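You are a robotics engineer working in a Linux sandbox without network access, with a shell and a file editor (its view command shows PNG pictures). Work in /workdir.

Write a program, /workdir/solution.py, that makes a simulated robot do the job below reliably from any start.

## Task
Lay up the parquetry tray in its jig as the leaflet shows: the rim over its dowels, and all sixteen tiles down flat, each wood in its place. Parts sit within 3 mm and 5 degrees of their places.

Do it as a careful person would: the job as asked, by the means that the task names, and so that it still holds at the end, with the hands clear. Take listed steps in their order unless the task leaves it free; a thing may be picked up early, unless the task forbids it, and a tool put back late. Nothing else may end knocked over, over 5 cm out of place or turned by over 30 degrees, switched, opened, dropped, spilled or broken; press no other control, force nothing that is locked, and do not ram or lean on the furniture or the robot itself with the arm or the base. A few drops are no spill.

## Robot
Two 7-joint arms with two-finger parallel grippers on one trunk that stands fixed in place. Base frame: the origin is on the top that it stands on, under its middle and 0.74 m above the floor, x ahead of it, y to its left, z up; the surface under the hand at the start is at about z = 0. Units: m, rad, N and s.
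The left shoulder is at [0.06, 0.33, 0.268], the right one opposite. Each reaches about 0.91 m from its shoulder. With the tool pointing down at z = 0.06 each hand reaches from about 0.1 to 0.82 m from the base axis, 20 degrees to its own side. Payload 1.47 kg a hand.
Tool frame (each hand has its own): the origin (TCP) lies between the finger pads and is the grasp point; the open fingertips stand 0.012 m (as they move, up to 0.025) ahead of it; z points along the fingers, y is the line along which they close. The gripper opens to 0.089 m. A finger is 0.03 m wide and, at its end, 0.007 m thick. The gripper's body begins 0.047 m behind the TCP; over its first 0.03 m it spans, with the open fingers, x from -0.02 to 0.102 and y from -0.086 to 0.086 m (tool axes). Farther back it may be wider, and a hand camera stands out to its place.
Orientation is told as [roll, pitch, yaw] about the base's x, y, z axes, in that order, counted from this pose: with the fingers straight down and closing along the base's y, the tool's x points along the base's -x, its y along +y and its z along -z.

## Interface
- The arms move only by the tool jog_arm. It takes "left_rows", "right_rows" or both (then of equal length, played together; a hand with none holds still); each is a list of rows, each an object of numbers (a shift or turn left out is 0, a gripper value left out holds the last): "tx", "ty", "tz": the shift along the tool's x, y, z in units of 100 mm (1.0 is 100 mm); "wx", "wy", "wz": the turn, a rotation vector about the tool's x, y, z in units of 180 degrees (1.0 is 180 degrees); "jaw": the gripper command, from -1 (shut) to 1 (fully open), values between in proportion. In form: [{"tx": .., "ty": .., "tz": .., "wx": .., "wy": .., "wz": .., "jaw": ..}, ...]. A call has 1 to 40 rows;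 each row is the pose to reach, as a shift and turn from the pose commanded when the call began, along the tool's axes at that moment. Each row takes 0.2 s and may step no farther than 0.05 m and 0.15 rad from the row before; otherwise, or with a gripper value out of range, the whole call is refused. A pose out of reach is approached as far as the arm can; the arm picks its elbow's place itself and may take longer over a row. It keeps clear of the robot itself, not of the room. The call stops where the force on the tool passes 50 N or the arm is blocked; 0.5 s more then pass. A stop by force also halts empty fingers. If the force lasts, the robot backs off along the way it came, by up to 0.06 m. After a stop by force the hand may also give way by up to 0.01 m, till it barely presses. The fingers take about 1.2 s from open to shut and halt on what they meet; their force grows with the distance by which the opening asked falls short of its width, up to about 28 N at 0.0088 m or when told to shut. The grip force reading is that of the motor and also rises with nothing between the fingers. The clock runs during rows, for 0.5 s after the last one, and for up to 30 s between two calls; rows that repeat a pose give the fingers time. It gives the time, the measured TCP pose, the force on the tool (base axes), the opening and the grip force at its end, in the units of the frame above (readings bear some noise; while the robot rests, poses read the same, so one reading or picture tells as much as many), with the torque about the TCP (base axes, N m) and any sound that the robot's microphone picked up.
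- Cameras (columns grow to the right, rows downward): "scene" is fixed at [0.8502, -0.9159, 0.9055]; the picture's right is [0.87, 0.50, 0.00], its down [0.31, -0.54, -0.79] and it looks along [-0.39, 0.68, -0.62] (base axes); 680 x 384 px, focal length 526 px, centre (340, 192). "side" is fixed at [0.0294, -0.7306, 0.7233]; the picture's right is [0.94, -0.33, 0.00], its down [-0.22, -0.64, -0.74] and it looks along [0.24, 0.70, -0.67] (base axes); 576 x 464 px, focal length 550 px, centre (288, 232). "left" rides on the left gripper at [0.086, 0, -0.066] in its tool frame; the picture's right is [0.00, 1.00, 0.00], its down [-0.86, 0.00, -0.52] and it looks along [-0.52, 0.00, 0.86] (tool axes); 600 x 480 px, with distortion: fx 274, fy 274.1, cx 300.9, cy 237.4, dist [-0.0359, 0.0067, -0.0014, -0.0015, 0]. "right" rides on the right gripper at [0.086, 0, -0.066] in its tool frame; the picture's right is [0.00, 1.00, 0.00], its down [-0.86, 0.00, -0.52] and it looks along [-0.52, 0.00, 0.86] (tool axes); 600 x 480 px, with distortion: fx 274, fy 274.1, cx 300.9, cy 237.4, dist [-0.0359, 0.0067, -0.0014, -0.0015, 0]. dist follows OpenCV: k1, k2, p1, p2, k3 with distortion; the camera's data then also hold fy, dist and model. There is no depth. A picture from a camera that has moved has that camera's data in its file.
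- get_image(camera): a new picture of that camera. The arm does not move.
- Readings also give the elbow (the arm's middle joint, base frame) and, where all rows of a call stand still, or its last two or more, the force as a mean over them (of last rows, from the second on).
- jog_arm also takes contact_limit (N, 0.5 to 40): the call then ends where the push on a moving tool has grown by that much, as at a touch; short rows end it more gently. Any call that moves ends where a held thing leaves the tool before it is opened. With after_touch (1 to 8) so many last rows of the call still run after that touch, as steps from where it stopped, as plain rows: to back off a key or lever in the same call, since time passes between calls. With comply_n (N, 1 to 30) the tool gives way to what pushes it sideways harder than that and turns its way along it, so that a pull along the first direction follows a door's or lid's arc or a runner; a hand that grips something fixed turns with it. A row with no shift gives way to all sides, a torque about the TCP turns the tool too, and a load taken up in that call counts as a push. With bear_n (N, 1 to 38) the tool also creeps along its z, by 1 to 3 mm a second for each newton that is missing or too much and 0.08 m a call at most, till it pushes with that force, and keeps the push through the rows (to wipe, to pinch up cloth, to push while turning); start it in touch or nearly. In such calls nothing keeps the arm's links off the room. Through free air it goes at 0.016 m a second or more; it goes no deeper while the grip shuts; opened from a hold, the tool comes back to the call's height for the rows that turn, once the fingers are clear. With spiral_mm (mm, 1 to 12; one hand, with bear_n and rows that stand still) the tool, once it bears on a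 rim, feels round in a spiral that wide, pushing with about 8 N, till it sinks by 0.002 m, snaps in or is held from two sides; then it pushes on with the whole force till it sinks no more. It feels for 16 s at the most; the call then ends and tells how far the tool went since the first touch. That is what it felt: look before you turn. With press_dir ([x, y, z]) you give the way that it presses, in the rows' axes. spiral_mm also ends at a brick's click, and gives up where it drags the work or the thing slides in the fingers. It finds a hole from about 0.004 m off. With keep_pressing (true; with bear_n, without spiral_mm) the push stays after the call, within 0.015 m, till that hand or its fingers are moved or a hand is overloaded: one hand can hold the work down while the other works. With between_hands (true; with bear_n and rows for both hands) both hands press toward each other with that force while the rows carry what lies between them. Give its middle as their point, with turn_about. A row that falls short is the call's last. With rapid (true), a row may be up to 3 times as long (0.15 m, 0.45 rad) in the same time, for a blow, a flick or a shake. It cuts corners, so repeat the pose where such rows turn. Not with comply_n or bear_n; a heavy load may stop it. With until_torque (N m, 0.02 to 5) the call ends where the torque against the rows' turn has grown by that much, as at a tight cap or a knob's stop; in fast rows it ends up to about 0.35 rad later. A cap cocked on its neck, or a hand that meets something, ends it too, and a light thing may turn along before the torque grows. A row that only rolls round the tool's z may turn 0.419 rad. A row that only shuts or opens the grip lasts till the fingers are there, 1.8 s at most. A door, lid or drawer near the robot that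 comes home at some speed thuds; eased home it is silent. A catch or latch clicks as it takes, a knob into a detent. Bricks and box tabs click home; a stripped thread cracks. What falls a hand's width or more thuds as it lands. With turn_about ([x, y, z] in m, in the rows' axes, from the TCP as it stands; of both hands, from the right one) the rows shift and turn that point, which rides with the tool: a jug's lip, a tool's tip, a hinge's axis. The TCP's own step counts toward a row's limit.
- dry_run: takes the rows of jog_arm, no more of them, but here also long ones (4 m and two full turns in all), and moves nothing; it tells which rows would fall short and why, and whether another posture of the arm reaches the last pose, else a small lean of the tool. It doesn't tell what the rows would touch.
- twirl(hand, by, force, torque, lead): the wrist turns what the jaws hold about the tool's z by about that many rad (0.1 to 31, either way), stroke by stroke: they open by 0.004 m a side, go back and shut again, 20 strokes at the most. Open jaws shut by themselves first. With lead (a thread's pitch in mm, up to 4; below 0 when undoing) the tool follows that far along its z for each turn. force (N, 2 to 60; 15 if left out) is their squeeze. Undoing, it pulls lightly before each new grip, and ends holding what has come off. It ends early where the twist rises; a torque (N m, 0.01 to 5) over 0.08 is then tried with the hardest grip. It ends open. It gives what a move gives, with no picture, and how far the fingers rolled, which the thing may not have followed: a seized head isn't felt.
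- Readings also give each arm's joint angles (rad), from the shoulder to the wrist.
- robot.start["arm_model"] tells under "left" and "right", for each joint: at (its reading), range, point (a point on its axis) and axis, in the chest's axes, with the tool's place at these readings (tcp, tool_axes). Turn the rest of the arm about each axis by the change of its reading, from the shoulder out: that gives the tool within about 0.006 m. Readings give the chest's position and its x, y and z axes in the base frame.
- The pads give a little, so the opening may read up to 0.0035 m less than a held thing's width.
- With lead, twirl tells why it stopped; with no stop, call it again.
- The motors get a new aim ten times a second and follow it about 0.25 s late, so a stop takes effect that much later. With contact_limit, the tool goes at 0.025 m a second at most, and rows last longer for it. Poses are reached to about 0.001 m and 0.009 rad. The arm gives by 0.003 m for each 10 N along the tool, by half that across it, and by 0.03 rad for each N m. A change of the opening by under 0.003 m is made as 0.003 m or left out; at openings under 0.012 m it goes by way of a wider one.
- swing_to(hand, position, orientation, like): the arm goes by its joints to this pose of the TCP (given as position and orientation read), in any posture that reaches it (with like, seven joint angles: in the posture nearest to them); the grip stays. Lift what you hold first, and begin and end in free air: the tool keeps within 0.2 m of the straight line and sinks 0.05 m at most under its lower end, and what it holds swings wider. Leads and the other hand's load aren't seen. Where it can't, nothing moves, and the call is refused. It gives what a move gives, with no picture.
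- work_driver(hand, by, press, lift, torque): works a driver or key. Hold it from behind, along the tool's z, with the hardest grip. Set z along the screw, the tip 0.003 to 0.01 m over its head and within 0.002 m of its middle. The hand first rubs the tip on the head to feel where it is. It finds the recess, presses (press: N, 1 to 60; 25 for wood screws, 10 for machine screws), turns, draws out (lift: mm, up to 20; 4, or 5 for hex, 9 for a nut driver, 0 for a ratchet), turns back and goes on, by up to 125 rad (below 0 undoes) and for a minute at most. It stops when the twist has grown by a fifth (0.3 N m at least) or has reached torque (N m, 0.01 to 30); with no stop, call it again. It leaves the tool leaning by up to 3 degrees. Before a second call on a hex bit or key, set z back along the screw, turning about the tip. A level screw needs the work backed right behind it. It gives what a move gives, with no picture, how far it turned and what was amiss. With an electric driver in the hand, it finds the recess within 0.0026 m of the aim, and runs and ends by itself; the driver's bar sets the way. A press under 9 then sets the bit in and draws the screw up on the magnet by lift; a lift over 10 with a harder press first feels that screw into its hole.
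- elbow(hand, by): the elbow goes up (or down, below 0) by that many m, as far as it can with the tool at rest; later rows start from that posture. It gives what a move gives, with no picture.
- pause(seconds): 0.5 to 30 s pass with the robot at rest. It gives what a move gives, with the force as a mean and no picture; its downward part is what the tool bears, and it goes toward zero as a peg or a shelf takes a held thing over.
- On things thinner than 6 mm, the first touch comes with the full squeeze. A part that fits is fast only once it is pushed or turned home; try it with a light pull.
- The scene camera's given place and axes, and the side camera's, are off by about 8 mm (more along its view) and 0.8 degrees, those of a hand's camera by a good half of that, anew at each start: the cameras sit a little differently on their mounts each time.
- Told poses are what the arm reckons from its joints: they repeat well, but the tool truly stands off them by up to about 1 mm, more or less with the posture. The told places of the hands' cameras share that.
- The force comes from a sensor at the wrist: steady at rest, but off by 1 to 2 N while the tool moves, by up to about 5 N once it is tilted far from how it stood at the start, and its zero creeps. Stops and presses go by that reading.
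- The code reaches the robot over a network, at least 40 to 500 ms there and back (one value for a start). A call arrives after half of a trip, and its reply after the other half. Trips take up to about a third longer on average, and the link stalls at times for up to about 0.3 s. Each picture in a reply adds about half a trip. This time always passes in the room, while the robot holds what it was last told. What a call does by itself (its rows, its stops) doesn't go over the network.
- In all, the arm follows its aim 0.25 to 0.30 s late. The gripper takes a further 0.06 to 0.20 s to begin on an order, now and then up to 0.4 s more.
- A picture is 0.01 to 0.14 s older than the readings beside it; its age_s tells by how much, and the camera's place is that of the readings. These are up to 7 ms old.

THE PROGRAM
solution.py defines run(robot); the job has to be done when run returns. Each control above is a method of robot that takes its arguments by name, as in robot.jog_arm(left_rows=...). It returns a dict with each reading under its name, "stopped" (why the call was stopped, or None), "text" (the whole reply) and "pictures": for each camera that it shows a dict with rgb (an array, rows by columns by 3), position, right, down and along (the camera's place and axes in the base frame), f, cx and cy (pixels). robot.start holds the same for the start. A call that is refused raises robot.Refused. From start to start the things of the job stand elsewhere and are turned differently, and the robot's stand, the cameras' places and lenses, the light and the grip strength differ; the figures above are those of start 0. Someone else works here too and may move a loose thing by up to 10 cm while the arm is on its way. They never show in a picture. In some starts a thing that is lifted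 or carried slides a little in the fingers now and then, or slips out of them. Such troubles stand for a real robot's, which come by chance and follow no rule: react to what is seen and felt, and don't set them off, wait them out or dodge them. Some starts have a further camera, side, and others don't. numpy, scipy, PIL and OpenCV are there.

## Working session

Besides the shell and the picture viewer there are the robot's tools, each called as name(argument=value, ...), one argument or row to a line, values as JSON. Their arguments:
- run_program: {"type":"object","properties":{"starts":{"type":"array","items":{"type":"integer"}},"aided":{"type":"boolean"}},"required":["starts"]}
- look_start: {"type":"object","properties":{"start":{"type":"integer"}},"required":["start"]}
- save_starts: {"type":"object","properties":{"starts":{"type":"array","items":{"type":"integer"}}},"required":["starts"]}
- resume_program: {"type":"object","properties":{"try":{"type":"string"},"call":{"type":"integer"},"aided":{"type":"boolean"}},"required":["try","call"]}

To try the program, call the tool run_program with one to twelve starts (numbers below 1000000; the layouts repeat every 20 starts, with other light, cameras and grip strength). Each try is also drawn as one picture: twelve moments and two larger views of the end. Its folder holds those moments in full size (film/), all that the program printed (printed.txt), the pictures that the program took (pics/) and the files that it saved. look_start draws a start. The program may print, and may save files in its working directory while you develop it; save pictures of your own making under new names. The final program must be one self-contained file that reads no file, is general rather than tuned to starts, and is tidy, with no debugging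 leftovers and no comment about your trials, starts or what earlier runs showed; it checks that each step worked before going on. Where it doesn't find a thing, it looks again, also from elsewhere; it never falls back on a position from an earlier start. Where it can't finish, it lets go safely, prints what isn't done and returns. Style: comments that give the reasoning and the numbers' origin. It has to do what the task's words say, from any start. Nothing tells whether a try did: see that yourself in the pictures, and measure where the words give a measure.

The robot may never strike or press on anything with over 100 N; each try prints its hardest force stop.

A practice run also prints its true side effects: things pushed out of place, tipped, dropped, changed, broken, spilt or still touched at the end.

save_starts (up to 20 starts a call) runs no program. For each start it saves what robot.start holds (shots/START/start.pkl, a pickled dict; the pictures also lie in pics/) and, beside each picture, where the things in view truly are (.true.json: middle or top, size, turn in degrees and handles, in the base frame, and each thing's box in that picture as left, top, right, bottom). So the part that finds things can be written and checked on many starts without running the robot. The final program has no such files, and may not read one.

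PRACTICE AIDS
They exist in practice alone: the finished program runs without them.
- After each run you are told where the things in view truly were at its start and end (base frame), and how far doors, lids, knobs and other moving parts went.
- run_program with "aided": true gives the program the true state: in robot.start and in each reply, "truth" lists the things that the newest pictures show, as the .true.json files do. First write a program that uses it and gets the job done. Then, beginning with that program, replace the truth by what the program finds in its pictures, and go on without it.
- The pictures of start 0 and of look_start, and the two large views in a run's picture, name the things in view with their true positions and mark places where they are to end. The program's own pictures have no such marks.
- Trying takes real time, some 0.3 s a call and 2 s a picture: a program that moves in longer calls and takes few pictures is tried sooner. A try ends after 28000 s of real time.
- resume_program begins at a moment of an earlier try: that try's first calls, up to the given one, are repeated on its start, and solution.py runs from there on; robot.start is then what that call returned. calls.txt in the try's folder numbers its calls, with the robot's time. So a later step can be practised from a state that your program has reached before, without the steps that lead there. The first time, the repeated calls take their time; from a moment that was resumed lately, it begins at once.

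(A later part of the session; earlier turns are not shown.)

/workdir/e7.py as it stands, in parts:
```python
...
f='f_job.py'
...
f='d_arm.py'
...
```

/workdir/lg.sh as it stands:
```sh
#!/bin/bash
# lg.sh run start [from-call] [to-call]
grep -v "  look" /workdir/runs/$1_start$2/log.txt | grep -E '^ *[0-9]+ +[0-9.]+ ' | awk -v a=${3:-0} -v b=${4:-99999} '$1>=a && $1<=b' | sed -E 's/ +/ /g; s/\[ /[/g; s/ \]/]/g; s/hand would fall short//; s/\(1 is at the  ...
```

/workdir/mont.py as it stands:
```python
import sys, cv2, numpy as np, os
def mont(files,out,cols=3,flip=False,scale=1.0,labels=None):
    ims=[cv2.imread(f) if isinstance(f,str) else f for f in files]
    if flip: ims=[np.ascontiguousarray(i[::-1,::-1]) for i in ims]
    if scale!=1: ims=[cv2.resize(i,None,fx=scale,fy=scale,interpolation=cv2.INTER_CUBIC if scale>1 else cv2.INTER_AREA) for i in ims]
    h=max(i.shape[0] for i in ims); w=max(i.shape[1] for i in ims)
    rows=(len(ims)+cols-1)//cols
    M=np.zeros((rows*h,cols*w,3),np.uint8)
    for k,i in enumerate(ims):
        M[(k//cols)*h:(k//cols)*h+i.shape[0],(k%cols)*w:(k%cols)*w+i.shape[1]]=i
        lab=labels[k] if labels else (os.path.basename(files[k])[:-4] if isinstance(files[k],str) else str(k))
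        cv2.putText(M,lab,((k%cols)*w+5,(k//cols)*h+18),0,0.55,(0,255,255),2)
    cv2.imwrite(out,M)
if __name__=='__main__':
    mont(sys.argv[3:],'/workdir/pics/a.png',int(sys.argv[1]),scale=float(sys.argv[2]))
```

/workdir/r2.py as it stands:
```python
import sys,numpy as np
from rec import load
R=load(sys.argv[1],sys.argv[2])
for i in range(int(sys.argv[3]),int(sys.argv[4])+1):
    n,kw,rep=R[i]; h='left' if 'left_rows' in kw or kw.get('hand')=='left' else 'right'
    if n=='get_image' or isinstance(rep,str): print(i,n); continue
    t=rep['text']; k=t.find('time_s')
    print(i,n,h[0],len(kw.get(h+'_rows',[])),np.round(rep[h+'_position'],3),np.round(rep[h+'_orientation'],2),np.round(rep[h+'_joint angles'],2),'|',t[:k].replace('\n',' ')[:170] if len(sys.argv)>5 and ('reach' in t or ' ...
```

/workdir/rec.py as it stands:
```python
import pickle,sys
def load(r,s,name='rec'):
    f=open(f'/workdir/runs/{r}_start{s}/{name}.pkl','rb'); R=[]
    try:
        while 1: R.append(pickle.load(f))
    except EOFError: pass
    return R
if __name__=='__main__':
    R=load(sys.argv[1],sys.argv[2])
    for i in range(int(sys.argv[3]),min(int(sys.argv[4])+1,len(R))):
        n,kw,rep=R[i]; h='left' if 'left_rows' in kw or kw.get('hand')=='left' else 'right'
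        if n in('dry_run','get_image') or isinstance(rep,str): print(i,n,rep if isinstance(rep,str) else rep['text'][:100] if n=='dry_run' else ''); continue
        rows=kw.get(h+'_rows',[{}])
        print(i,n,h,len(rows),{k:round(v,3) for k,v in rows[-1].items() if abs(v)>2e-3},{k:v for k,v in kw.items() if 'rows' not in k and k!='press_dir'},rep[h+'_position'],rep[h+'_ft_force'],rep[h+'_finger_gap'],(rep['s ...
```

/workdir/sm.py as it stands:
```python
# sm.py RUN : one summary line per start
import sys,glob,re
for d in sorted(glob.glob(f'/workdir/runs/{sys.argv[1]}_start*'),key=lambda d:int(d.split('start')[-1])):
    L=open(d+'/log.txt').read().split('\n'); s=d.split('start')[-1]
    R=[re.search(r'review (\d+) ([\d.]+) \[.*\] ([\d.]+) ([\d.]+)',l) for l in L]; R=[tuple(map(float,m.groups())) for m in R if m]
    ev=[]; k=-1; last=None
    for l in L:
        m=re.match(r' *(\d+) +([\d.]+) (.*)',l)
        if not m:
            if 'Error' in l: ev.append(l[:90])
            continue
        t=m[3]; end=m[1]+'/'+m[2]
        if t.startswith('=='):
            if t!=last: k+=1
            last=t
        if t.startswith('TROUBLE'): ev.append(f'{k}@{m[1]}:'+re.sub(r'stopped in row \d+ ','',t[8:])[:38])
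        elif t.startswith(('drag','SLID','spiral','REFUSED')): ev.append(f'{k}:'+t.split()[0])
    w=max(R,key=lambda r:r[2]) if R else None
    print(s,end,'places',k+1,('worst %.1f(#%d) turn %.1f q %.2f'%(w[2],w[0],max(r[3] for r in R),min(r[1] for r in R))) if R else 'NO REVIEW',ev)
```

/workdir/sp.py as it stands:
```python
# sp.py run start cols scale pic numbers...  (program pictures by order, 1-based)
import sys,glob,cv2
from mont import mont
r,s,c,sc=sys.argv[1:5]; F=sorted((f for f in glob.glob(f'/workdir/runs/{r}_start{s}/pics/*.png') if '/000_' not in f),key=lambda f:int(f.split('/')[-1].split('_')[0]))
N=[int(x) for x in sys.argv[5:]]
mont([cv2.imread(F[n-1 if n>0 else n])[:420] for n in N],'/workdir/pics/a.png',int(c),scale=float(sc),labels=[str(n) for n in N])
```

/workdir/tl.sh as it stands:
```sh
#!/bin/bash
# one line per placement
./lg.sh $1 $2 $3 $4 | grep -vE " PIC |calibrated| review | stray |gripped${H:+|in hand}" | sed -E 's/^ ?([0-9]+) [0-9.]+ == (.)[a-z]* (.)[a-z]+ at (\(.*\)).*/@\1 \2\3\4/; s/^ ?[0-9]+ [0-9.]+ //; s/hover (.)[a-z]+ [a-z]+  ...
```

run_program(
  starts=[200,201,202,203,204,206,207,208,210,211,214,218],
)

```text
start 200: the program ran to its end; ended at 967 s after 587 calls; force stops 0; side effects: none; picture: runs/021_start200/film.png
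truly, at the start (base frame, m): rim rail middle [0.475, 0.18, 0.013], turned -82.0 degrees; rim end middle [0.337, -0.381, 0.013], turned -88.0 degrees; rim rail middle [0.486, -0.01, 0.013], turned -90.0 degrees; rim end middle [0.384, 0.588, 0.013], turned 61.0 degrees; maple tile middle [0.465, 0.342, 0.007], turned -121.0 degrees; maple tile middle [0.386, -0.142, 0.007], turned -61.0 degrees; maple tile middle [0.386, 0.434, 0.007], turned -120.0 degrees; maple tile middle [0.125, -0.135, 0.007], turned -45.0 degrees; maple tile middle [0.307, 0.342, 0.007], turned -120.0 degrees; maple tile middle [0.386, -0.234, 0.007], turned -57.0 degrees; walnut tile middle [0.149, 0.252, 0.007], turned -104.0 degrees; walnut tile middle [0.465, 0.434, 0.007], turned -119.0 degrees; walnut tile middle [0.202, 0.429, 0.007], turned -139.0 degrees; walnut tile middle [0.31, -0.262, 0.007], turned -93.0 degrees; walnut tile middle [0.557, -0.205, 0.007], turned -62.0 degrees; walnut tile middle [0.386, 0.342, 0.007], turned -119.0 degrees
truly, at the end (base frame, m): rim rail middle [0.406, 0.1, 0.032], turned 90.0 degrees; rim end middle [0.31, -0.02, 0.032], turned -90.0 degrees; rim rail middle [0.214, 0.101, 0.032], turned 90.0 degrees; rim end middle [0.31, 0.22, 0.032], turned 90.0 degrees; maple tile middle [0.332, 0.114, 0.026], turned 60.0 degrees; maple tile middle [0.245, 0.163, 0.026], turned -120.0 degrees; maple tile middle [0.245, 0.113, 0.026], turned -120.0 degrees; maple tile middle [0.288, 0.038, 0.026], turned -120.0 degrees; maple tile middle [0.375, 0.039, 0.026], turned 60.0 degrees; maple tile middle [0.289, 0.188, 0.026], turned 60.0 degrees; walnut tile middle [0.332, 0.038, 0.026], turned -60.0 degrees; walnut tile middle [0.288, 0.114, 0.026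], turned 120.0 degrees; walnut tile middle [0.245, 0.038, 0.026], turned 120.0 degrees; walnut tile middle [0.375, 0.163, 0.026], turned 120.0 degrees; walnut tile middle [0.331, 0.188, 0.026], turned -60.0 degrees; walnut tile middle [0.375, 0.114, 0.026], turned 120.0 degrees

start 201: the program ran to its end; ended at 834 s after 508 calls; force stops 0; side effects: none; picture: runs/021_start201/film.png
truly, at the start (base frame, m): rim rail middle [0.482, 0.094, 0.013], turned -77.0 degrees; rim end middle [0.272, -0.492, 0.013], turned -97.0 degrees; rim rail middle [0.483, -0.094, 0.013], turned -80.0 degrees; rim end middle [0.293, 0.459, 0.013], turned 92.0 degrees; maple tile middle [0.465, 0.242, 0.007], turned -121.0 degrees; maple tile middle [0.383, -0.23, 0.007], turned -69.0 degrees; maple tile middle [0.386, 0.334, 0.007], turned -120.0 degrees; maple tile middle [0.217, -0.226, 0.007], turned -83.0 degrees; maple tile middle [0.307, 0.242, 0.007], turned -120.0 degrees; maple tile middle [0.386, -0.334, 0.007], turned -57.0 degrees; walnut tile middle [0.145, 0.236, 0.007], turned -139.0 degrees; walnut tile middle [0.549, 0.262, 0.007], turned -119.0 degrees; walnut tile middle [0.214, 0.337, 0.007], turned -115.0 degrees; walnut tile middle [0.307, -0.334, 0.007], turned -62.0 degrees; walnut tile middle [0.544, -0.342, 0.007], turned -42.0 degrees; walnut tile middle [0.387, 0.242, 0.007], turned -114.0 degrees
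truly, at the end (base frame, m): rim rail middle [0.405, 0.0, 0.032], turned 90.0 degrees; rim end middle [0.31, -0.12, 0.032], turned -90.0 degrees; rim rail middle [0.214, 0.0, 0.032], turned -90.0 degrees; rim end middle [0.309, 0.12, 0.032], turned 90.0 degrees; maple tile middle [0.331, 0.014, 0.026], turned -120.0 degrees; maple tile middle [0.245, 0.063, 0.026], turned -120.0 degrees; maple tile middle [0.375, -0.062, 0.026], turned 60.0 degrees; maple tile middle [0.288, -0.063, 0.026], turned -120.0 degrees; maple tile middle [0.245, 0.013, 0.026], turned -120.0 degrees; maple tile middle [0.288, 0.088, 0.026], turned 60.0 degrees; walnut tile middle [0.331, -0.063, 0.026], turned 120.0 degrees; walnut tile middle [0.288, 0.014, 0.026], turned 120.0 degrees; walnut tile middle [0.245, -0.062, 0.026], turned 120.0 degrees; walnut tile middle [0.374, 0.063, 0.026], turned -60.0 degrees; walnut tile middle [0.331, 0.088, 0.026], turned 120.0 degrees; walnut tile middle [0.374, 0.013, 0.026], turned -60.0 degrees

start 202: the program ran to its end; ended at 3496 s after 1392 calls; force stops 0; side effects: none; picture: runs/021_start202/film.png
truly, at the start (base frame, m): rim rail middle [0.467, 0.094, 0.013], turned -87.0 degrees; rim end middle [0.33, -0.502, 0.013], turned -115.0 degrees; rim rail middle [0.49, -0.098, 0.013], turned -92.0 degrees; rim end middle [0.272, 0.475, 0.013], turned 105.0 degrees; maple tile middle [0.465, 0.242, 0.007], turned -121.0 degrees; maple tile middle [0.384, -0.237, 0.007], turned -79.0 degrees; maple tile middle [0.386, 0.334, 0.007], turned -120.0 degrees; maple tile middle [0.137, -0.142, 0.007], turned -56.0 degrees; maple tile middle [0.307, 0.242, 0.007], turned -120.0 degrees; maple tile middle [0.386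, -0.334, 0.007], turned -57.0 degrees; walnut tile middle [0.11, 0.205, 0.007], turned -105.0 degrees; walnut tile middle [0.504, 0.338, 0.007], turned -118.0 degrees; walnut tile middle [0.209, 0.299, 0.007], turned -109.0 degrees; walnut tile middle [0.307, -0.334, 0.007], turned -62.0 degrees; walnut tile middle [0.55, -0.324, 0.007], turned -86.0 degrees; walnut tile middle [0.386, 0.242, 0.007], turned -119.0 degrees
truly, at the end (base frame, m): rim rail middle [0.444, 0.03, 0.013], turned -90.0 degrees; rim end middle [0.33, -0.502, 0.013], turned -115.0 degrees; rim rail middle [0.406, 0.001, 0.032], turned 90.0 degrees; rim end middle [0.272, 0.475, 0.013], turned 105.0 degrees; maple tile middle [0.465, 0.242, 0.007], turned -121.0 degrees; maple tile middle [0.384, -0.237, 0.007], turned -79.0 degrees; maple tile middle [0.386, 0.334, 0.007], turned -120.0 degrees; maple tile middle [0.137, -0.142, 0.007], turned -56.0 degrees; maple tile middle [0.307, 0.242, 0.007], turned -120.0 degrees; maple tile middle [0.386, -0.334, 0.007], turned -57.0 degrees; walnut tile middle [0.11, 0.205, 0.007], turned -105.0 degrees; walnut tile middle [0.504, 0.338, 0.007], turned -118.0 degrees; walnut tile middle [0.209, 0.299, 0.007], turned -109.0 degrees; walnut tile middle [0.307, -0.334, 0.007], turned -62.0 degrees; walnut tile middle [0.55, -0.324, 0.007], turned -86.0 degrees; walnut tile middle [0.386, 0.242, 0.007], turned -119.0 degrees
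Stopped: no part for it could be taken up
Not laid: oak rail at (-96, 0) mm in the jig
Not laid: oak end at (0, 146) mm in the jig
Not laid: oak end at (0, -146) mm in the jig
Not laid: maple tile at (-65, 62) mm in the jig
Not laid: maple tile at (-22, 88) mm in the jig
Not laid: walnut tile at (22, 88) mm in the jig
Not laid: walnut tile at (65, 62) mm in the jig
Not laid: maple tile at (-65, 12) mm in the jig
Not laid: cherry tile at (0, 50) mm in the jig
Not laid: walnut tile at (-22, 12) mm in the jig
Not laid: maple tile at (22, 12) mm in the jig
Not laid: walnut tile at (65, 12) mm in the jig
Not laid: cherry tile at (43, -25) mm in the jig
Not laid: cherry tile at (-43, -25) mm in the jig
Not laid: walnut tile at (-65, -62) mm in the jig
Not laid: maple tile at (65, -62) mm in the jig
Not laid: cherry tile at (0, -100) mm in the jig
Not laid: maple tile at (-22, -62) mm in the jig
Not laid: walnut tile at (22, -62) mm in the jig

start 203: the program ran to its end; ended at 792 s after 515 calls; force stops 0; side effects: none; picture: runs/021_start203/film.png
truly, at the start (base frame, m): rim rail middle [0.491, -0.015, 0.013], turned -85.0 degrees; rim end middle [0.31, -0.594, 0.013], turned -99.0 degrees; rim rail middle [0.486, -0.21, 0.013], turned -90.0 degrees; rim end middle [0.347, 0.401, 0.013], turned 109.0 degrees; maple tile middle [0.48, 0.137, 0.007], turned -99.0 degrees; maple tile middle [0.386, -0.342, 0.007], turned -61.0 degrees; maple tile middle [0.386, 0.234, 0.007], turned -120.0 degrees; maple tile middle [0.163, -0.327, 0.007], turned -87.0 degrees; maple tile middle [0.313, 0.127, 0.007], turned -109.0 degrees; maple tile middle [0.385, -0.439, 0.007], turned -62.0 degrees; walnut tile middle [0.121, 0.124, 0.007], turned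 -94.0 degrees; walnut tile middle [0.508, 0.246, 0.007], turned -117.0 degrees; walnut tile middle [0.16, 0.247, 0.007], turned -106.0 degrees; walnut tile middle [0.312, -0.464, 0.007], turned -73.0 degrees; walnut tile middle [0.54, -0.41, 0.007], turned -80.0 degrees; walnut tile middle [0.386, 0.142, 0.007], turned -119.0 degrees
truly, at the end (base frame, m): rim rail middle [0.214, -0.099, 0.032], turned -90.0 degrees; rim end middle [0.31, 0.02, 0.032], turned 90.0 degrees; rim rail middle [0.405, -0.1, 0.032], turned 90.0 degrees; rim end middle [0.31, -0.22, 0.032], turned -90.0 degrees; maple tile middle [0.288, -0.012, 0.026], turned -120.0 degrees; maple tile middle [0.375, -0.162, 0.026], turned 60.0 degrees; maple tile middle [0.245, -0.037, 0.026], turned 60.0 degrees; maple tile middle [0.288, -0.162, 0.026], turned 60.0 degrees; maple tile middle [0.245, -0.087, 0.026], turned -120.0 degrees; maple tile middle [0.331, -0.086, 0.026], turned 60.0 degrees; walnut tile middle [0.245, -0.162, 0.026], turned 120.0 degrees; walnut tile middle [0.331, -0.012, 0.026], turned 120.0 degrees; walnut tile middle [0.331, -0.162, 0.026], turned -60.0 degrees; walnut tile middle [0.374, -0.086, 0.026], turned -60.0 degrees; walnut tile middle [0.288, -0.086, 0.026], turned -60.0 degrees; walnut tile middle [0.374, -0.037, 0.026], turned -60.0 degrees

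start 204: the program ran to its end; ended at 760 s after 527 calls; force stops 0; side effects: none; picture: runs/021_start204/film.png
truly, at the start (base frame, m): rim rail middle [0.487, 0.107, 0.013], turned -111.0 degrees; rim end middle [0.221, -0.483, 0.013], turned -72.0 degrees; rim rail middle [0.477, -0.094, 0.013], turned -82.0 degrees; rim end middle [0.231, 0.463, 0.013], turned 89.0 degrees; maple tile middle [0.465, 0.242, 0.007], turned -121.0 degrees; maple tile middle [0.381, -0.229, 0.007], turned -78.0 degrees; maple tile middle [0.386, 0.334, 0.007], turned -120.0 degrees; maple tile middle [0.185, -0.233, 0.007], turned -68.0 degrees; maple tile middle [0.307, 0.242, 0.007], turned -120.0 degrees; maple tile middle [0.386, -0.334, 0.007], turned -57.0 degrees; walnut tile middle [0.127, 0.207, 0.007], turned -111.0 degrees; walnut tile middle [0.474, 0.366, 0.007], turned -153.0 degrees; walnut tile middle [0.166, 0.339, 0.007], turned -134.0 degrees; walnut tile middle [0.307, -0.339, 0.007], turned -65.0 degrees; walnut tile middle [0.551, -0.283, 0.007], turned -71.0 degrees; walnut tile middle [0.386, 0.242, 0.007], turned -119.0 degrees
truly, at the end (base frame, m): rim rail middle [0.406, 0.0, 0.032], turned 90.0 degrees; rim end middle [0.31, -0.12, 0.032], turned -90.0 degrees; rim rail middle [0.214, 0.001, 0.032], turned -90.0 degrees; rim end middle [0.31, 0.121, 0.032], turned 90.0 degrees; maple tile middle [0.332, 0.014, 0.026], turned -120.0 degrees; maple tile middle [0.245, 0.063, 0.026], turned -120.0 degrees; maple tile middle [0.375, -0.062, 0.026], turned 60.0 degrees; maple tile middle [0.288, -0.062, 0.026], turned -120.0 degrees; maple tile middle [0.245, 0.013, 0.026], turned -120.0 degrees; maple tile middle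 [0.289, 0.088, 0.026], turned 60.0 degrees; walnut tile middle [0.245, -0.062, 0.026], turned -60.0 degrees; walnut tile middle [0.288, 0.014, 0.026], turned 120.0 degrees; walnut tile middle [0.332, -0.062, 0.026], turned 120.0 degrees; walnut tile middle [0.375, 0.063, 0.026], turned -60.0 degrees; walnut tile middle [0.332, 0.088, 0.026], turned 120.0 degrees; walnut tile middle [0.375, 0.014, 0.026], turned -60.0 degrees

start 206: the program ran to its end; ended at 802 s after 509 calls; force stops 0; side effects: none; picture: runs/021_start206/film.png
truly, at the start (base frame, m): rim rail middle [0.454, 0.088, 0.013], turned -96.0 degrees; rim end middle [0.32, -0.481, 0.013], turned -77.0 degrees; rim rail middle [0.492, -0.108, 0.013], turned -85.0 degrees; rim end middle [0.284, 0.465, 0.013], turned 92.0 degrees; maple tile middle [0.465, 0.242, 0.007], turned -121.0 degrees; maple tile middle [0.386, -0.242, 0.007], turned -61.0 degrees; maple tile middle [0.386, 0.334, 0.007], turned -120.0 degrees; maple tile middle [0.142, -0.238, 0.007], turned -86.0 degrees; maple tile middle [0.308, 0.218, 0.007], turned -113.0 degrees; maple tile middle [0.386, -0.334, 0.007], turned -57.0 degrees; walnut tile middle [0.104, 0.138, 0.007], turned -133.0 degrees; walnut tile middle [0.563, 0.32, 0.007], turned -87.0 degrees; walnut tile middle [0.182, 0.287, 0.007], turned -121.0 degrees; walnut tile middle [0.23, -0.233, 0.007], turned -75.0 degrees; walnut tile middle [0.517, -0.352, 0.007], turned -56.0 degrees; walnut tile middle [0.386, 0.242, 0.007], turned -119.0 degrees
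truly, at the end (base frame, m): rim rail middle [0.214, 0.001, 0.032], turned -90.0 degrees; rim end middle [0.31, 0.121, 0.032], turned 90.0 degrees; rim rail middle [0.406, 0.001, 0.032], turned 90.0 degrees; rim end middle [0.31, -0.12, 0.032], turned -90.0 degrees; maple tile middle [0.245, 0.063, 0.026], turned -120.0 degrees; maple tile middle [0.375, -0.062, 0.026], turned 60.0 degrees; maple tile middle [0.245, 0.013, 0.026], turned -120.0 degrees; maple tile middle [0.288, -0.062, 0.026], turned -120.0 degrees; maple tile middle [0.288, 0.088, 0.026], turned -120.0 degrees; maple tile middle [0.332, 0.014, 0.026], turned 60.0 degrees; walnut tile middle [0.245, -0.062, 0.026], turned -60.0 degrees; walnut tile middle [0.375, 0.063, 0.026], turned -60.0 degrees; walnut tile middle [0.332, -0.062, 0.026], turned 120.0 degrees; walnut tile middle [0.375, 0.014, 0.026], turned 120.0 degrees; walnut tile middle [0.288, 0.014, 0.026], turned 120.0 degrees; walnut tile middle [0.331, 0.088, 0.026], turned 120.0 degrees

start 207: the program ran to its end; ended at 1360 s after 679 calls; force stops 0; side effects: none; picture: runs/021_start207/film.png
truly, at the start (base frame, m): rim rail middle [0.465, 0.08, 0.013], turned -93.0 degrees; rim end middle [0.381, -0.459, 0.013], turned -90.0 degrees; rim rail middle [0.486, -0.11, 0.013], turned -90.0 degrees; rim end middle [0.335, 0.466, 0.013], turned 84.0 degrees; maple tile middle [0.465, 0.242, 0.007], turned -121.0 degrees; maple tile middle [0.386, -0.242, 0.007], turned -61.0 degrees; maple tile middle [0.379, 0.339, 0.007], turned -102.0 degrees; maple tile middle [0.124, -0.215, 0.007], turned -54.0 degrees; maple tile middle [0.307, 0.242, 0.007], turned -120.0 degrees; maple tile middle [0.386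, -0.334, 0.007], turned -57.0 degrees; walnut tile middle [0.158, 0.219, 0.007], turned -126.0 degrees; walnut tile middle [0.551, 0.266, 0.007], turned -112.0 degrees; walnut tile middle [0.2, 0.336, 0.007], turned -113.0 degrees; walnut tile middle [0.307, -0.334, 0.007], turned -62.0 degrees; walnut tile middle [0.46, -0.35, 0.007], turned -95.0 degrees; walnut tile middle [0.386, 0.242, 0.007], turned -119.0 degrees
truly, at the end (base frame, m): rim rail middle [0.406, 0.0, 0.032], turned 90.0 degrees; rim end middle [0.31, -0.12, 0.032], turned -90.0 degrees; rim rail middle [0.214, 0.001, 0.032], turned -90.0 degrees; rim end middle [0.31, 0.121, 0.032], turned 90.0 degrees; maple tile middle [0.332, 0.014, 0.026], turned -120.0 degrees; maple tile middle [0.245, 0.063, 0.026], turned -120.0 degrees; maple tile middle [0.375, -0.062, 0.026], turned -120.0 degrees; maple tile middle [0.288, -0.061, 0.026], turned -120.0 degrees; maple tile middle [0.245, 0.014, 0.026], turned -120.0 degrees; maple tile middle [0.289, 0.088, 0.026], turned 60.0 degrees; walnut tile middle [0.331, -0.061, 0.026], turned 120.0 degrees; walnut tile middle [0.288, 0.014, 0.026], turned 120.0 degrees; walnut tile middle [0.245, -0.061, 0.026], turned 120.0 degrees; walnut tile middle [0.375, 0.063, 0.026], turned -60.0 degrees; walnut tile middle [0.332, 0.088, 0.026], turned -60.0 degrees; walnut tile middle [0.375, 0.014, 0.026], turned -60.0 degrees

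start 208: the program ran to its end; ended at 1034 s after 528 calls; force stops 0; side effects: none; picture: runs/021_start208/film.png
truly, at the start (base frame, m): rim rail middle [0.476, -0.003, 0.013], turned -92.0 degrees; rim end middle [0.238, -0.566, 0.013], turned -84.0 degrees; rim rail middle [0.481, -0.207, 0.013], turned -89.0 degrees; rim end middle [0.294, 0.356, 0.013], turned 83.0 degrees; maple tile middle [0.465, 0.142, 0.007], turned -121.0 degrees; maple tile middle [0.386, -0.342, 0.007], turned -61.0 degrees; maple tile middle [0.386, 0.234, 0.007], turned -120.0 degrees; maple tile middle [0.194, -0.34, 0.007], turned -70.0 degrees; maple tile middle [0.307, 0.129, 0.007], turned -112.0 degrees; maple tile middle [0.386, -0.434, 0.007], turned -57.0 degrees; walnut tile middle [0.184, 0.111, 0.007], turned -141.0 degrees; walnut tile middle [0.484, 0.248, 0.007], turned -120.0 degrees; walnut tile middle [0.156, 0.229, 0.007], turned -116.0 degrees; walnut tile middle [0.307, -0.434, 0.007], turned -62.0 degrees; walnut tile middle [0.475, -0.449, 0.007], turned -53.0 degrees; walnut tile middle [0.386, 0.142, 0.007], turned -119.0 degrees
truly, at the end (base frame, m): rim rail middle [0.405, -0.1, 0.032], turned 90.0 degrees; rim end middle [0.31, 0.021, 0.032], turned 90.0 degrees; rim rail middle [0.214, -0.099, 0.032], turned -90.0 degrees; rim end middle [0.31, -0.22, 0.032], turned -90.0 degrees; maple tile middle [0.245, -0.037, 0.026], turned 60.0 degrees; maple tile middle [0.375, -0.162, 0.026], turned 60.0 degrees; maple tile middle [0.245, -0.087, 0.026], turned -120.0 degrees; maple tile middle [0.288, -0.162, 0.026], turned 60.0 degrees; maple tile middle [0.288, -0.012, 0.026], turned -120.0 degrees; maple tile middle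 [0.332, -0.086, 0.026], turned 60.0 degrees; walnut tile middle [0.289, -0.086, 0.026], turned -60.0 degrees; walnut tile middle [0.331, -0.012, 0.026], turned 120.0 degrees; walnut tile middle [0.332, -0.162, 0.026], turned -60.0 degrees; walnut tile middle [0.245, -0.161, 0.026], turned 120.0 degrees; walnut tile middle [0.375, -0.086, 0.026], turned -60.0 degrees; walnut tile middle [0.375, -0.037, 0.026], turned -60.0 degrees

start 210: the program ran to its end; ended at 860 s after 482 calls; force stops 0; side effects: none; picture: runs/021_start210/film.png
truly, at the start (base frame, m): rim rail middle [0.468, 0.078, 0.013], turned -105.0 degrees; rim end middle [0.424, -0.472, 0.013], turned -86.0 degrees; rim rail middle [0.481, -0.108, 0.013], turned -94.0 degrees; rim end middle [0.313, 0.493, 0.013], turned 103.0 degrees; maple tile middle [0.465, 0.242, 0.007], turned -121.0 degrees; maple tile middle [0.386, -0.242, 0.007], turned -61.0 degrees; maple tile middle [0.398, 0.361, 0.007], turned -95.0 degrees; maple tile middle [0.12, -0.122, 0.007], turned -42.0 degrees; maple tile middle [0.307, 0.242, 0.007], turned -120.0 degrees; maple tile middle [0.386, -0.334, 0.007], turned -57.0 degrees; walnut tile middle [0.156, 0.15, 0.007], turned -98.0 degrees; walnut tile middle [0.483, 0.361, 0.007], turned -128.0 degrees; walnut tile middle [0.2, 0.275, 0.007], turned -80.0 degrees; walnut tile middle [0.307, -0.334, 0.007], turned -62.0 degrees; walnut tile middle [0.512, -0.338, 0.007], turned -53.0 degrees; walnut tile middle [0.386, 0.242, 0.007], turned -119.0 degrees
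truly, at the end (base frame, m): rim rail middle [0.406, 0.0, 0.032], turned 90.0 degrees; rim end middle [0.31, -0.12, 0.032], turned -90.0 degrees; rim rail middle [0.214, 0.001, 0.032], turned -90.0 degrees; rim end middle [0.31, 0.121, 0.032], turned 90.0 degrees; maple tile middle [0.375, -0.062, 0.026], turned -120.0 degrees; maple tile middle [0.245, 0.063, 0.026], turned -120.0 degrees; maple tile middle [0.332, 0.014, 0.026], turned -120.0 degrees; maple tile middle [0.288, -0.062, 0.026], turned 60.0 degrees; maple tile middle [0.245, 0.013, 0.026], turned -120.0 degrees; maple tile middle [0.289, 0.088, 0.026], turned 60.0 degrees; walnut tile middle [0.245, -0.062, 0.026], turned 120.0 degrees; walnut tile middle [0.288, 0.014, 0.026], turned 120.0 degrees; walnut tile middle [0.331, -0.062, 0.026], turned -61.0 degrees; walnut tile middle [0.375, 0.063, 0.026], turned -60.0 degrees; walnut tile middle [0.332, 0.088, 0.026], turned 120.0 degrees; walnut tile middle [0.375, 0.014, 0.026], turned -60.0 degrees

start 211: the program ran to its end; ended at 887 s after 529 calls; force stops 0; side effects: none; picture: runs/021_start211/film.png
truly, at the start (base frame, m): rim rail middle [0.467, -0.009, 0.013], turned -97.0 degrees; rim end middle [0.282, -0.559, 0.013], turned -86.0 degrees; rim rail middle [0.482, -0.198, 0.013], turned -78.0 degrees; rim end middle [0.449, 0.381, 0.013], turned 107.0 degrees; maple tile middle [0.465, 0.142, 0.007], turned -121.0 degrees; maple tile middle [0.389, -0.325, 0.007], turned -69.0 degrees; maple tile middle [0.386, 0.234, 0.007], turned -120.0 degrees; maple tile middle [0.185, -0.327, 0.007], turned -71.0 degrees; maple tile middle [0.307, 0.142, 0.007], turned -120.0 degrees; maple tile middle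 [0.386, -0.434, 0.007], turned -57.0 degrees; walnut tile middle [0.129, 0.136, 0.007], turned -124.0 degrees; walnut tile middle [0.525, 0.235, 0.007], turned -117.0 degrees; walnut tile middle [0.225, 0.218, 0.007], turned -104.0 degrees; walnut tile middle [0.307, -0.434, 0.007], turned -62.0 degrees; walnut tile middle [0.527, -0.437, 0.007], turned -83.0 degrees; walnut tile middle [0.382, 0.138, 0.007], turned -104.0 degrees
truly, at the end (base frame, m): rim rail middle [0.405, -0.1, 0.032], turned 90.0 degrees; rim end middle [0.309, 0.02, 0.032], turned 90.0 degrees; rim rail middle [0.214, -0.1, 0.032], turned -90.0 degrees; rim end middle [0.309, -0.22, 0.032], turned -90.0 degrees; maple tile middle [0.245, -0.037, 0.026], turned 60.0 degrees; maple tile middle [0.374, -0.162, 0.026], turned 60.0 degrees; maple tile middle [0.245, -0.087, 0.026], turned -120.0 degrees; maple tile middle [0.288, -0.162, 0.026], turned 60.0 degrees; maple tile middle [0.288, -0.012, 0.026], turned -120.0 degrees; maple tile middle [0.331, -0.086, 0.026], turned 60.0 degrees; walnut tile middle [0.245, -0.162, 0.026], turned -60.0 degrees; walnut tile middle [0.331, -0.012, 0.026], turned 120.0 degrees; walnut tile middle [0.331, -0.162, 0.026], turned -60.0 degrees; walnut tile middle [0.374, -0.086, 0.026], turned -60.0 degrees; walnut tile middle [0.288, -0.086, 0.026], turned -60.0 degrees; walnut tile middle [0.374, -0.037, 0.026], turned -60.0 degrees
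Laid, but not seen within 3 mm and 5 degrees of its place: walnut tile at (22, -62) mm in the jig

start 214: the program ran to its end; ended at 738 s after 461 calls; force stops 0; side effects: none; picture: runs/021_start214/film.png
truly, at the start (base frame, m): rim rail middle [0.414, 0.332, 0.013], turned -92.0 degrees; rim end middle [0.341, -0.246, 0.013], turned -122.0 degrees; rim rail middle [0.424, 0.146, 0.013], turned -104.0 degrees; rim end middle [0.21, 0.749, 0.013], turned 101.0 degrees; maple tile middle [0.415, 0.492, 0.007], turned -121.0 degrees; maple tile middle [0.336, 0.008, 0.007], turned -61.0 degrees; maple tile middle [0.336, 0.584, 0.007], turned -120.0 degrees; maple tile middle [0.117, 0.034, 0.007], turned -22.0 degrees; maple tile middle [0.257, 0.484, 0.007], turned -117.0 degrees; maple tile middle [0.336, -0.084, 0.007], turned -57.0 degrees; walnut tile middle [0.102, 0.464, 0.007], turned -132.0 degrees; walnut tile middle [0.434, 0.626, 0.007], turned -88.0 degrees; walnut tile middle [0.143, 0.615, 0.007], turned -109.0 degrees; walnut tile middle [0.257, -0.084, 0.007], turned -62.0 degrees; walnut tile middle [0.415, -0.084, 0.007], turned -62.0 degrees; walnut tile middle [0.336, 0.492, 0.007], turned -119.0 degrees
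truly, at the end (base frame, m): rim rail middle [0.356, 0.251, 0.032], turned 90.0 degrees; rim end middle [0.26, 0.13, 0.032], turned -90.0 degrees; rim rail middle [0.164, 0.25, 0.032], turned -90.0 degrees; rim end middle [0.26, 0.371, 0.032], turned 90.0 degrees; maple tile middle [0.239, 0.338, 0.026], turned -120.0 degrees; maple tile middle [0.195, 0.263, 0.026], turned 60.0 degrees; maple tile middle [0.195, 0.313, 0.026], turned -120.0 degrees; maple tile middle [0.238, 0.188, 0.026], turned -120.0 degrees; maple tile middle [0.325, 0.188, 0.026], turned 60.0 degrees; maple tile middle [0.282, 0.264, 0.026], turned 60.0 degrees; walnut tile middle [0.282, 0.188, 0.026], turned 119.0 degrees; walnut tile middle [0.238, 0.264, 0.026], turned 120.0 degrees; walnut tile middle [0.195, 0.189, 0.026], turned 120.0 degrees; walnut tile middle [0.282, 0.338, 0.026], turned -60.0 degrees; walnut tile middle [0.325, 0.313, 0.026], turned -60.0 degrees; walnut tile middle [0.325, 0.264, 0.026], turned 120.0 degrees

start 218: the program ran to its end; ended at 900 s after 512 calls; force stops 0; side effects: none; picture: runs/021_start218/film.png
truly, at the start (base frame, m): rim rail middle [0.493, 0.002, 0.013], turned -93.0 degrees; rim end middle [0.339, -0.583, 0.013], turned -79.0 degrees; rim rail middle [0.479, -0.186, 0.013], turned -82.0 degrees; rim end middle [0.308, 0.392, 0.013], turned 93.0 degrees; maple tile middle [0.465, 0.142, 0.007], turned -121.0 degrees; maple tile middle [0.386, -0.342, 0.007], turned -61.0 degrees; maple tile middle [0.386, 0.234, 0.007], turned -120.0 degrees; maple tile middle [0.168, -0.318, 0.007], turned -83.0 degrees; maple tile middle [0.307, 0.142, 0.007], turned -120.0 degrees; maple tile middle [0.386,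 -0.434, 0.007], turned -57.0 degrees; walnut tile middle [0.181, 0.122, 0.007], turned -127.0 degrees; walnut tile middle [0.483, 0.267, 0.007], turned -94.0 degrees; walnut tile middle [0.161, 0.232, 0.007], turned -140.0 degrees; walnut tile middle [0.307, -0.434, 0.007], turned -62.0 degrees; walnut tile middle [0.511, -0.447, 0.007], turned -96.0 degrees; walnut tile middle [0.386, 0.142, 0.007], turned -119.0 degrees
truly, at the end (base frame, m): rim rail middle [0.405, -0.1, 0.032], turned 90.0 degrees; rim end middle [0.31, 0.02, 0.032], turned 90.0 degrees; rim rail middle [0.214, -0.099, 0.032], turned -90.0 degrees; rim end middle [0.31, -0.22, 0.032], turned -90.0 degrees; maple tile middle [0.245, -0.037, 0.026], turned 60.0 degrees; maple tile middle [0.375, -0.162, 0.026], turned 60.0 degrees; maple tile middle [0.245, -0.087, 0.026], turned -120.0 degrees; maple tile middle [0.288, -0.162, 0.026], turned 60.0 degrees; maple tile middle [0.288, -0.012, 0.026], turned -120.0 degrees; maple tile middle [0.331, -0.086, 0.026], turned 60.0 degrees; walnut tile middle [0.288, -0.086, 0.026], turned -60.0 degrees; walnut tile middle [0.374, -0.037, 0.026], turned -60.0 degrees; walnut tile middle [0.332, -0.162, 0.026], turned 120.0 degrees; walnut tile middle [0.245, -0.162, 0.026], turned 120.0 degrees; walnut tile middle [0.374, -0.086, 0.026], turned -60.0 degrees; walnut tile middle [0.331, -0.012, 0.026], turned 120.0 degrees
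```

```bash
cd /workdir; python3 sm.py 021 | sed -E "s/'[0-9]+:(SLID|spiral)',? ?//g" | cut -c1-420; ./tl.sh 021 202 | head -5 | cut -c1-1100; ./tl.sh 021 200 | sed -n 2,4p | cut -c1-600; grep "review 19" runs/021_start211/log.txt; python3 - <<'E'
import glob,cv2
from mont import mont
def P(r,s,n): return cv2.imread(sorted((f for f in glob.glob(f'/workdir/runs/{r}_start{s}/pics/*.png') if '/000_' not in f),key=lambda f:int(f.split('/')[-1].split('_')[0]))[n])[:420]
mont([P('021',200,-1),P('021',200,-3),P('021',202,22),P('021',202,25)],'pics/a.png',2,scale=1.1)
E
```

```text
200 584/955.4 places 20 worst 2.2(#19) turn 1.3 q 0.83 ['1@63:it slipped out of the fingers', '1@95:it slipped out of the fingers', '17@410:the fingers did not close on it', '18@452:the right arm fell short', '19:drag', '19@510:it slipped out of the fingers']
201 505/822.5 places 20 worst 1.9(#17) turn 1.4 q 0.75 []
202 1389/3481.1 places 2 NO REVIEW ['-1@46:the left camera could not be calibrate', '0@96:the hand met something on its way down', '1:drag', '1:drag', '1:drag', '1:drag', '1:drag', '1:drag', '1:drag', '1:drag', '1@245:no part for it could be taken up', '1:drag', '1:drag', '1:drag', '1:drag', '1:drag', '1:drag', '1:drag', '1:drag', '1@370:no part for it could be taken up', '1:drag', '1:drag', '1:drag', '1:drag', '1:dr
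203 511/779.3 places 20 worst 2.2(#4) turn 1.1 q 0.84 ['18:drag']
204 524/748.3 places 20 worst 2.9(#19) turn 1.4 q 0.75 []
206 504/788.5 places 20 worst 2.4(#15) turn 1.1 q 0.80 ['-1:REFUSED', '-1@3:it found no way there; nothing moved', '17@355:the fingers did not close on it']
207 674/1345.2 places 20 worst 2.4(#8) turn 1.1 q 0.92 ['14@295:it slipped out of the fingers', '18@448:it slipped out of the fingers', '18:drag', '18:drag', '18@484:it does not slide', '18:drag', '18@501:it does not slide', '18:drag', '18@518:it does not slide', '18:drag', '18@535:it does not slide', '19@559:the fingers did not close on it', '19@580:it slipped out of the fingers', ]
208 524/1018.8 places 20 worst 2.0(#14) turn 1.1 q 0.83 ['3@106:it slipped out of the fingers', '13@304:it slipped out of the fingers']
210 477/843.9 places 20 worst 2.6(#10) turn 0.8 q 0.80 []
211 525/873.9 places 20 worst 3.2(#19) turn 1.4 q 0.78 ['9@206:it slipped out of the fingers', '9@228:it slipped out of the fingers', '9:drag', ]
214 458/727.0 places 20 worst 1.6(#14) turn 1.0 q 0.86 []
218 508/886.1 places 20 worst 1.8(#15) turn 1.2 q 0.79 ['18:drag', ]
loose cccceemmmmmmrrwwwwww (array([0.53, -0.02]), -1)
92 or(96, 0) l[466 93]T0 TROUBLE the hand met something on its way down hunt oak rail [466.19 93.46] (array([453.24, 43.81, -0.65]), -87, 1)
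108 or(96, 0) r[489 -97]T0 h1.00 dT-0.36 S 0.87 [0.12 -0.25 1.37]
126 or(-96, 0) drag [454.31 44.3 -0.] [-19.13 -46.19 0.] t-0.20 hunt oak rail [454.31 44.3] (array([442.49, 8.08, -0.66]), -90, 3) drag [442.49 8.08 0.] [0. 50. 0.] t0.00 hunt oak rail [442.49 8.08] (array([443.57, 57.49, -0.06]), -90, 1) drag [443.57 57.49 0.] [-0. -50. 0.] t-0.10 hunt oak rail [443.57 57.49] (array([444.86, 7.91, -0.31]), -90, 1) drag [444.86 7.91 0.] [0. 50. 0.] t0.00 hunt oak rail [444.86 7.91] (array([445.54, 55.85, -0.35]), -89, 1) drag [445.54 55.85 0.] [-0. -50. 0.] t0.10 hunt oak rail [445.54 55.85] (array([446.91, 7.36, -0.15]), -90, 1) drag [447.32 7.03 -0.] [0. 50. 0.] t-0.10 hunt oak rail [447.32 7.03] (array([447.45, 57.11, -0.03]), -89, 1) drag [447.8 57.33 -0.] [-0. -50. 0.] t-0.10 hunt oak rail [447.8 57.33] (array([449.19, 8.25, -1.15]), -89, 1) drag [449.92 8.27 0.] [0. 50. 0.] t0.10 hunt oak rail [449.92 8.27] (array([450.73, 56.63, -0.25]), -88, 1) TROUBLE no part for it could be taken up hunt oak rail [449.92 8.27] None
259 or(-96, 0) drag [450.9 56.52 -0.] [-0. -50. 0.] t-0.20 hunt oak rail [450.9 56.52] (array([450.59, 6.24, -0.99]), -88, 2) drag [451.52 6.44 -0.] [-19.13 46.19 0.] t0.20 hunt oak rail [451.52 6.44] (array([442.9, 38.5, -1.2]), -90, 2) drag [442.9 38.5 0.] [-0. -50. 0.] t0.10 hunt oak rail [442.9 38.5] (array([444.6 , -11.32, -1.09]), -90, 1) drag [444.6 -11.32 0.] [0. 50. 0.] t0.10 hunt oak rail [444.6 -11.32] (array([445.58, 36.26, -0.49]), -90, 2) drag [445.58 36.26 0.] [-0. -50. 0.] t0.10 hunt oak rail [445.58 36.26] (array([446.41, -12.5 , 0.48]), -89, 1) drag [447.1 -12.41 -0.] [0. 50. 0.] t0.00 hunt oak rail [447.1 -12.41] (array([447.32, 35.95, -0.4]), -89, 2) drag [448.12 35.92 -0.] [-0. -50. 0.] t0.10 hunt oak rail [448.12 35.92] (array([448.09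, -13.77, -0.87]), -89, 1) drag [448.51 -13.65 -0.] [0. 50. 0.] t0.10 hunt oak rail [448.51 -13.65] (array([449.02, 34.57, -0.24]), -88, 2) TROUBLE no part for it could be taken up hunt oak rail [448.51 -13.65] None
42 or(96, 0) l[474 180]T0 h0.98 dT0.3 S 0.97 [-0.77 0.37 -4.49]
56 or(-96, 0) l[485 -10]T0 STOP the held thing left th TROUBLE it slipped out of the fingers hunt oak rail [228.53 89.5] (array([301.07, 43.95, 19.01]), -90, 0)
76 or(-96, 0) detour [490. 200. 0.] 0.00 l[301 43]T0 h0.97 l[490 199]T0 STOP the held thing left th TROUBLE it slipped out of the fingers hunt oak rail [415.16 142.97] (array([455.71, 199.81, 0.67]), 89, 0)
 525  873.9 review 19 0.85 [-1.99  2.47] 3.18 0.49 ['walnut', 'walnut', 'walnut']
```

View /workdir/pics/a.png

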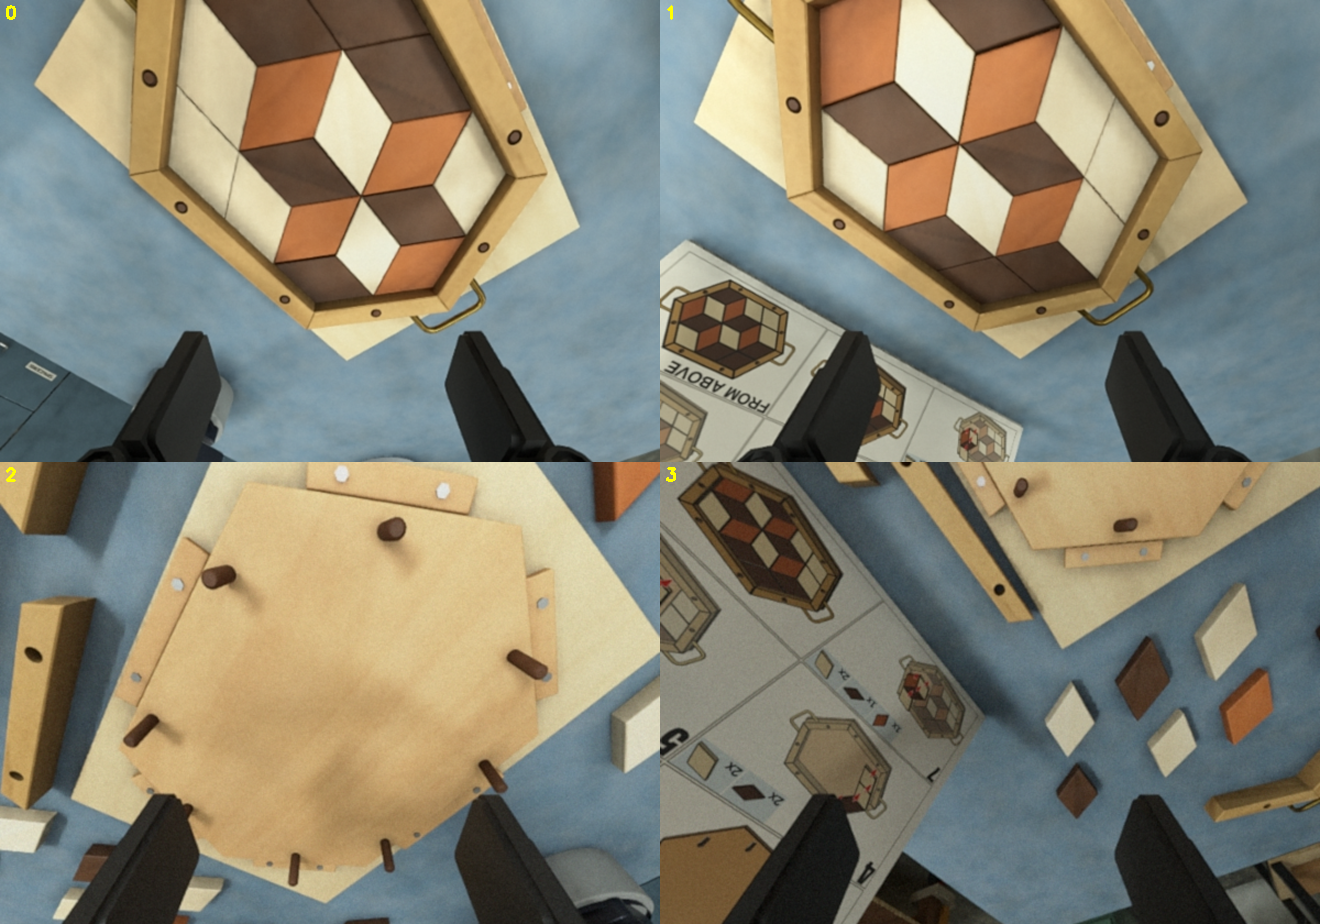

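```bash
cd /workdir && grep -E "calibrated" runs/021_start202/log.txt | cut -c1-150; grep -h "calibrated l\|calibrated r" runs/02[01]*/log.txt runs/018*/log.txt | awk '{print $5}' | sort | head -12 | paste -sd' '; ./tl.sh 021 207 440 560 | cut -c1-420; ./tl.sh 021 211 200 262 | cut -c1-420;  ./tl.sh 021 200 440 460 | cut -c1-220; python3 r2.py 021 200 447 452; grep -n "PIC" runs/021_start207/log.txt | awk '$2>465 && $2<490' | paste -sd' '; python3 sp.py 021 202 3 0.75 10 11 12
```

```text
  30   53.6 calibrated right 0.97 [ 1.34 -2.19  2.28 10.45  3.86  6.12] [309.54  -0.93] -0.43
  46   84.8 calibrated left 0.55 [  0.42  -6.2    6.23 -16.87  -1.12   0.79] [308.93   0.09] 0.94
  46   84.8 TROUBLE the left camera could not be calibrated
  79  140.8 calibrated right 0.97 [ 1.21 -2.3   2.51  9.88  3.65  5.06] [309.55  -0.79] -0.14
  92  170.3 calibrated left 0.97 [ 1.08  0.08 12.36 -1.48  2.75 -3.64] [309.79   0.32] -0.25
0.55 0.70 0.89 0.91 0.95 0.95 0.95 0.95 0.95 0.96 0.96 0.96
r[329 -240]T0 STOP the held thing left th TROUBLE it slipped out of the fingers hunt maple tile [287.77 -60.85] (array([293.04, -72.72, 32.28]), 63, 43)
459 mt(-22, -62) drag [293.04 -72.72 32.28] [19.13 46.19 0.] t8.96 hunt maple tile [293.04 -72.72] (array([289.56, -59.67, 19.84]), 60, 1) drag [289.56 -59.67 19.84] [50. 0. 0.] t-0.65 hunt maple tile [289.56 -59.67] (array([291.67, -61.32, 19.1]), -120, 2) TROUBLE it does not slide
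488 mt(-22, -62) drag [291.67 -61.32 19.1] [50. 0. 0.] t-0.12 hunt maple tile [291.67 -61.32] (array([292.23, -61.43, 18.57]), -120, 3) TROUBLE it does not slide
505 mt(-22, -62) drag [292.23 -61.43 18.57] [46.19 -19.13 0.] t0.41 hunt maple tile [292.23 -61.43] (array([292.37, -60.89, 18.41]), 59, 1) TROUBLE it does not slide
522 mt(-22, -62) drag [292.37 -60.89 18.41] [50. 0. 0.] t0.57 hunt maple tile [292.37 -60.89] (array([290.09, -62.56, 19.32]), 60, 3) TROUBLE it does not slide
539 mt(-22, -62) S 1.00 [2.27 -0.89] 0.22 t0.30
548 wt(22, -62) detour [330. 240. 0.] 35.00 l[158 219]T35 TROUBLE the fingers did not close on it
S 0.88 [-0.41 1.5] -0.42
200 ct(0, 50) l[307 233]T0 STOP the held thing left th TROUBLE it slipped out of the fingers hunt cherry tile [339.59 43.69] (array([344.71, 111.35, -0.88]), 174, 1)
219 ct(0, 50) r[465 -341]T0 STOP the held thing left th TROUBLE it slipped out of the fingers hunt cherry tile [352.02 -89.13] None hunt cherry tile [310.29 -99.6] (array([377.87, -147.32, 35.47]), 133, 52)
244 ct(0, 50) drag [377.87 -147.32 35.47] [-35.36 35.36 0.] t9.20 hunt cherry tile [377.87 -147.32] (array([348.26, -125.11, 19.22]), 135, 0) detour [490. -280. 0.] 0.00 r[348 -125]T0
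S 1.00 [3.39 -0.82] -0.14 pT0.82 S 1.00 [-1.17 -1.6] 0.15
448 mt(-22, -62) r[125 -135]T0 TROUBLE the right arm fell short
447 jog_arm r 4 [0.271 0.022 0.095] [0.   0.   2.62] [ 0.62  0.02  0.41  2.44 -0.02  0.68  1.57] | 
448 get_image
449 jog_arm r 5 [ 0.125 -0.136  0.095] [-0.    0.    2.88] [ 0.98 -0.88  0.38  3.1   0.37  0.91  1.27] | 
450 get_image
451 jog_arm r 2 [ 0.125 -0.136  0.05 ] [ 0.   -0.    2.88] [ 0.99 -0.64  0.43  3.15  0.44  0.64  1.25] | 
452 jog_arm r 1 [ 0.125 -0.136  0.035] [ 0.   -0.    2.88] [ 0.99 -0.54  0.44  3.16  0.46  0.52  1.24] | 
381: 468  849.6 PIC 82 382: 470  853.6 PIC 83 383: 472  857.5 PIC 84 398: 480  886.9 PIC 85 399: 482  890.9 PIC 86 400: 484  894.9 PIC 87
```

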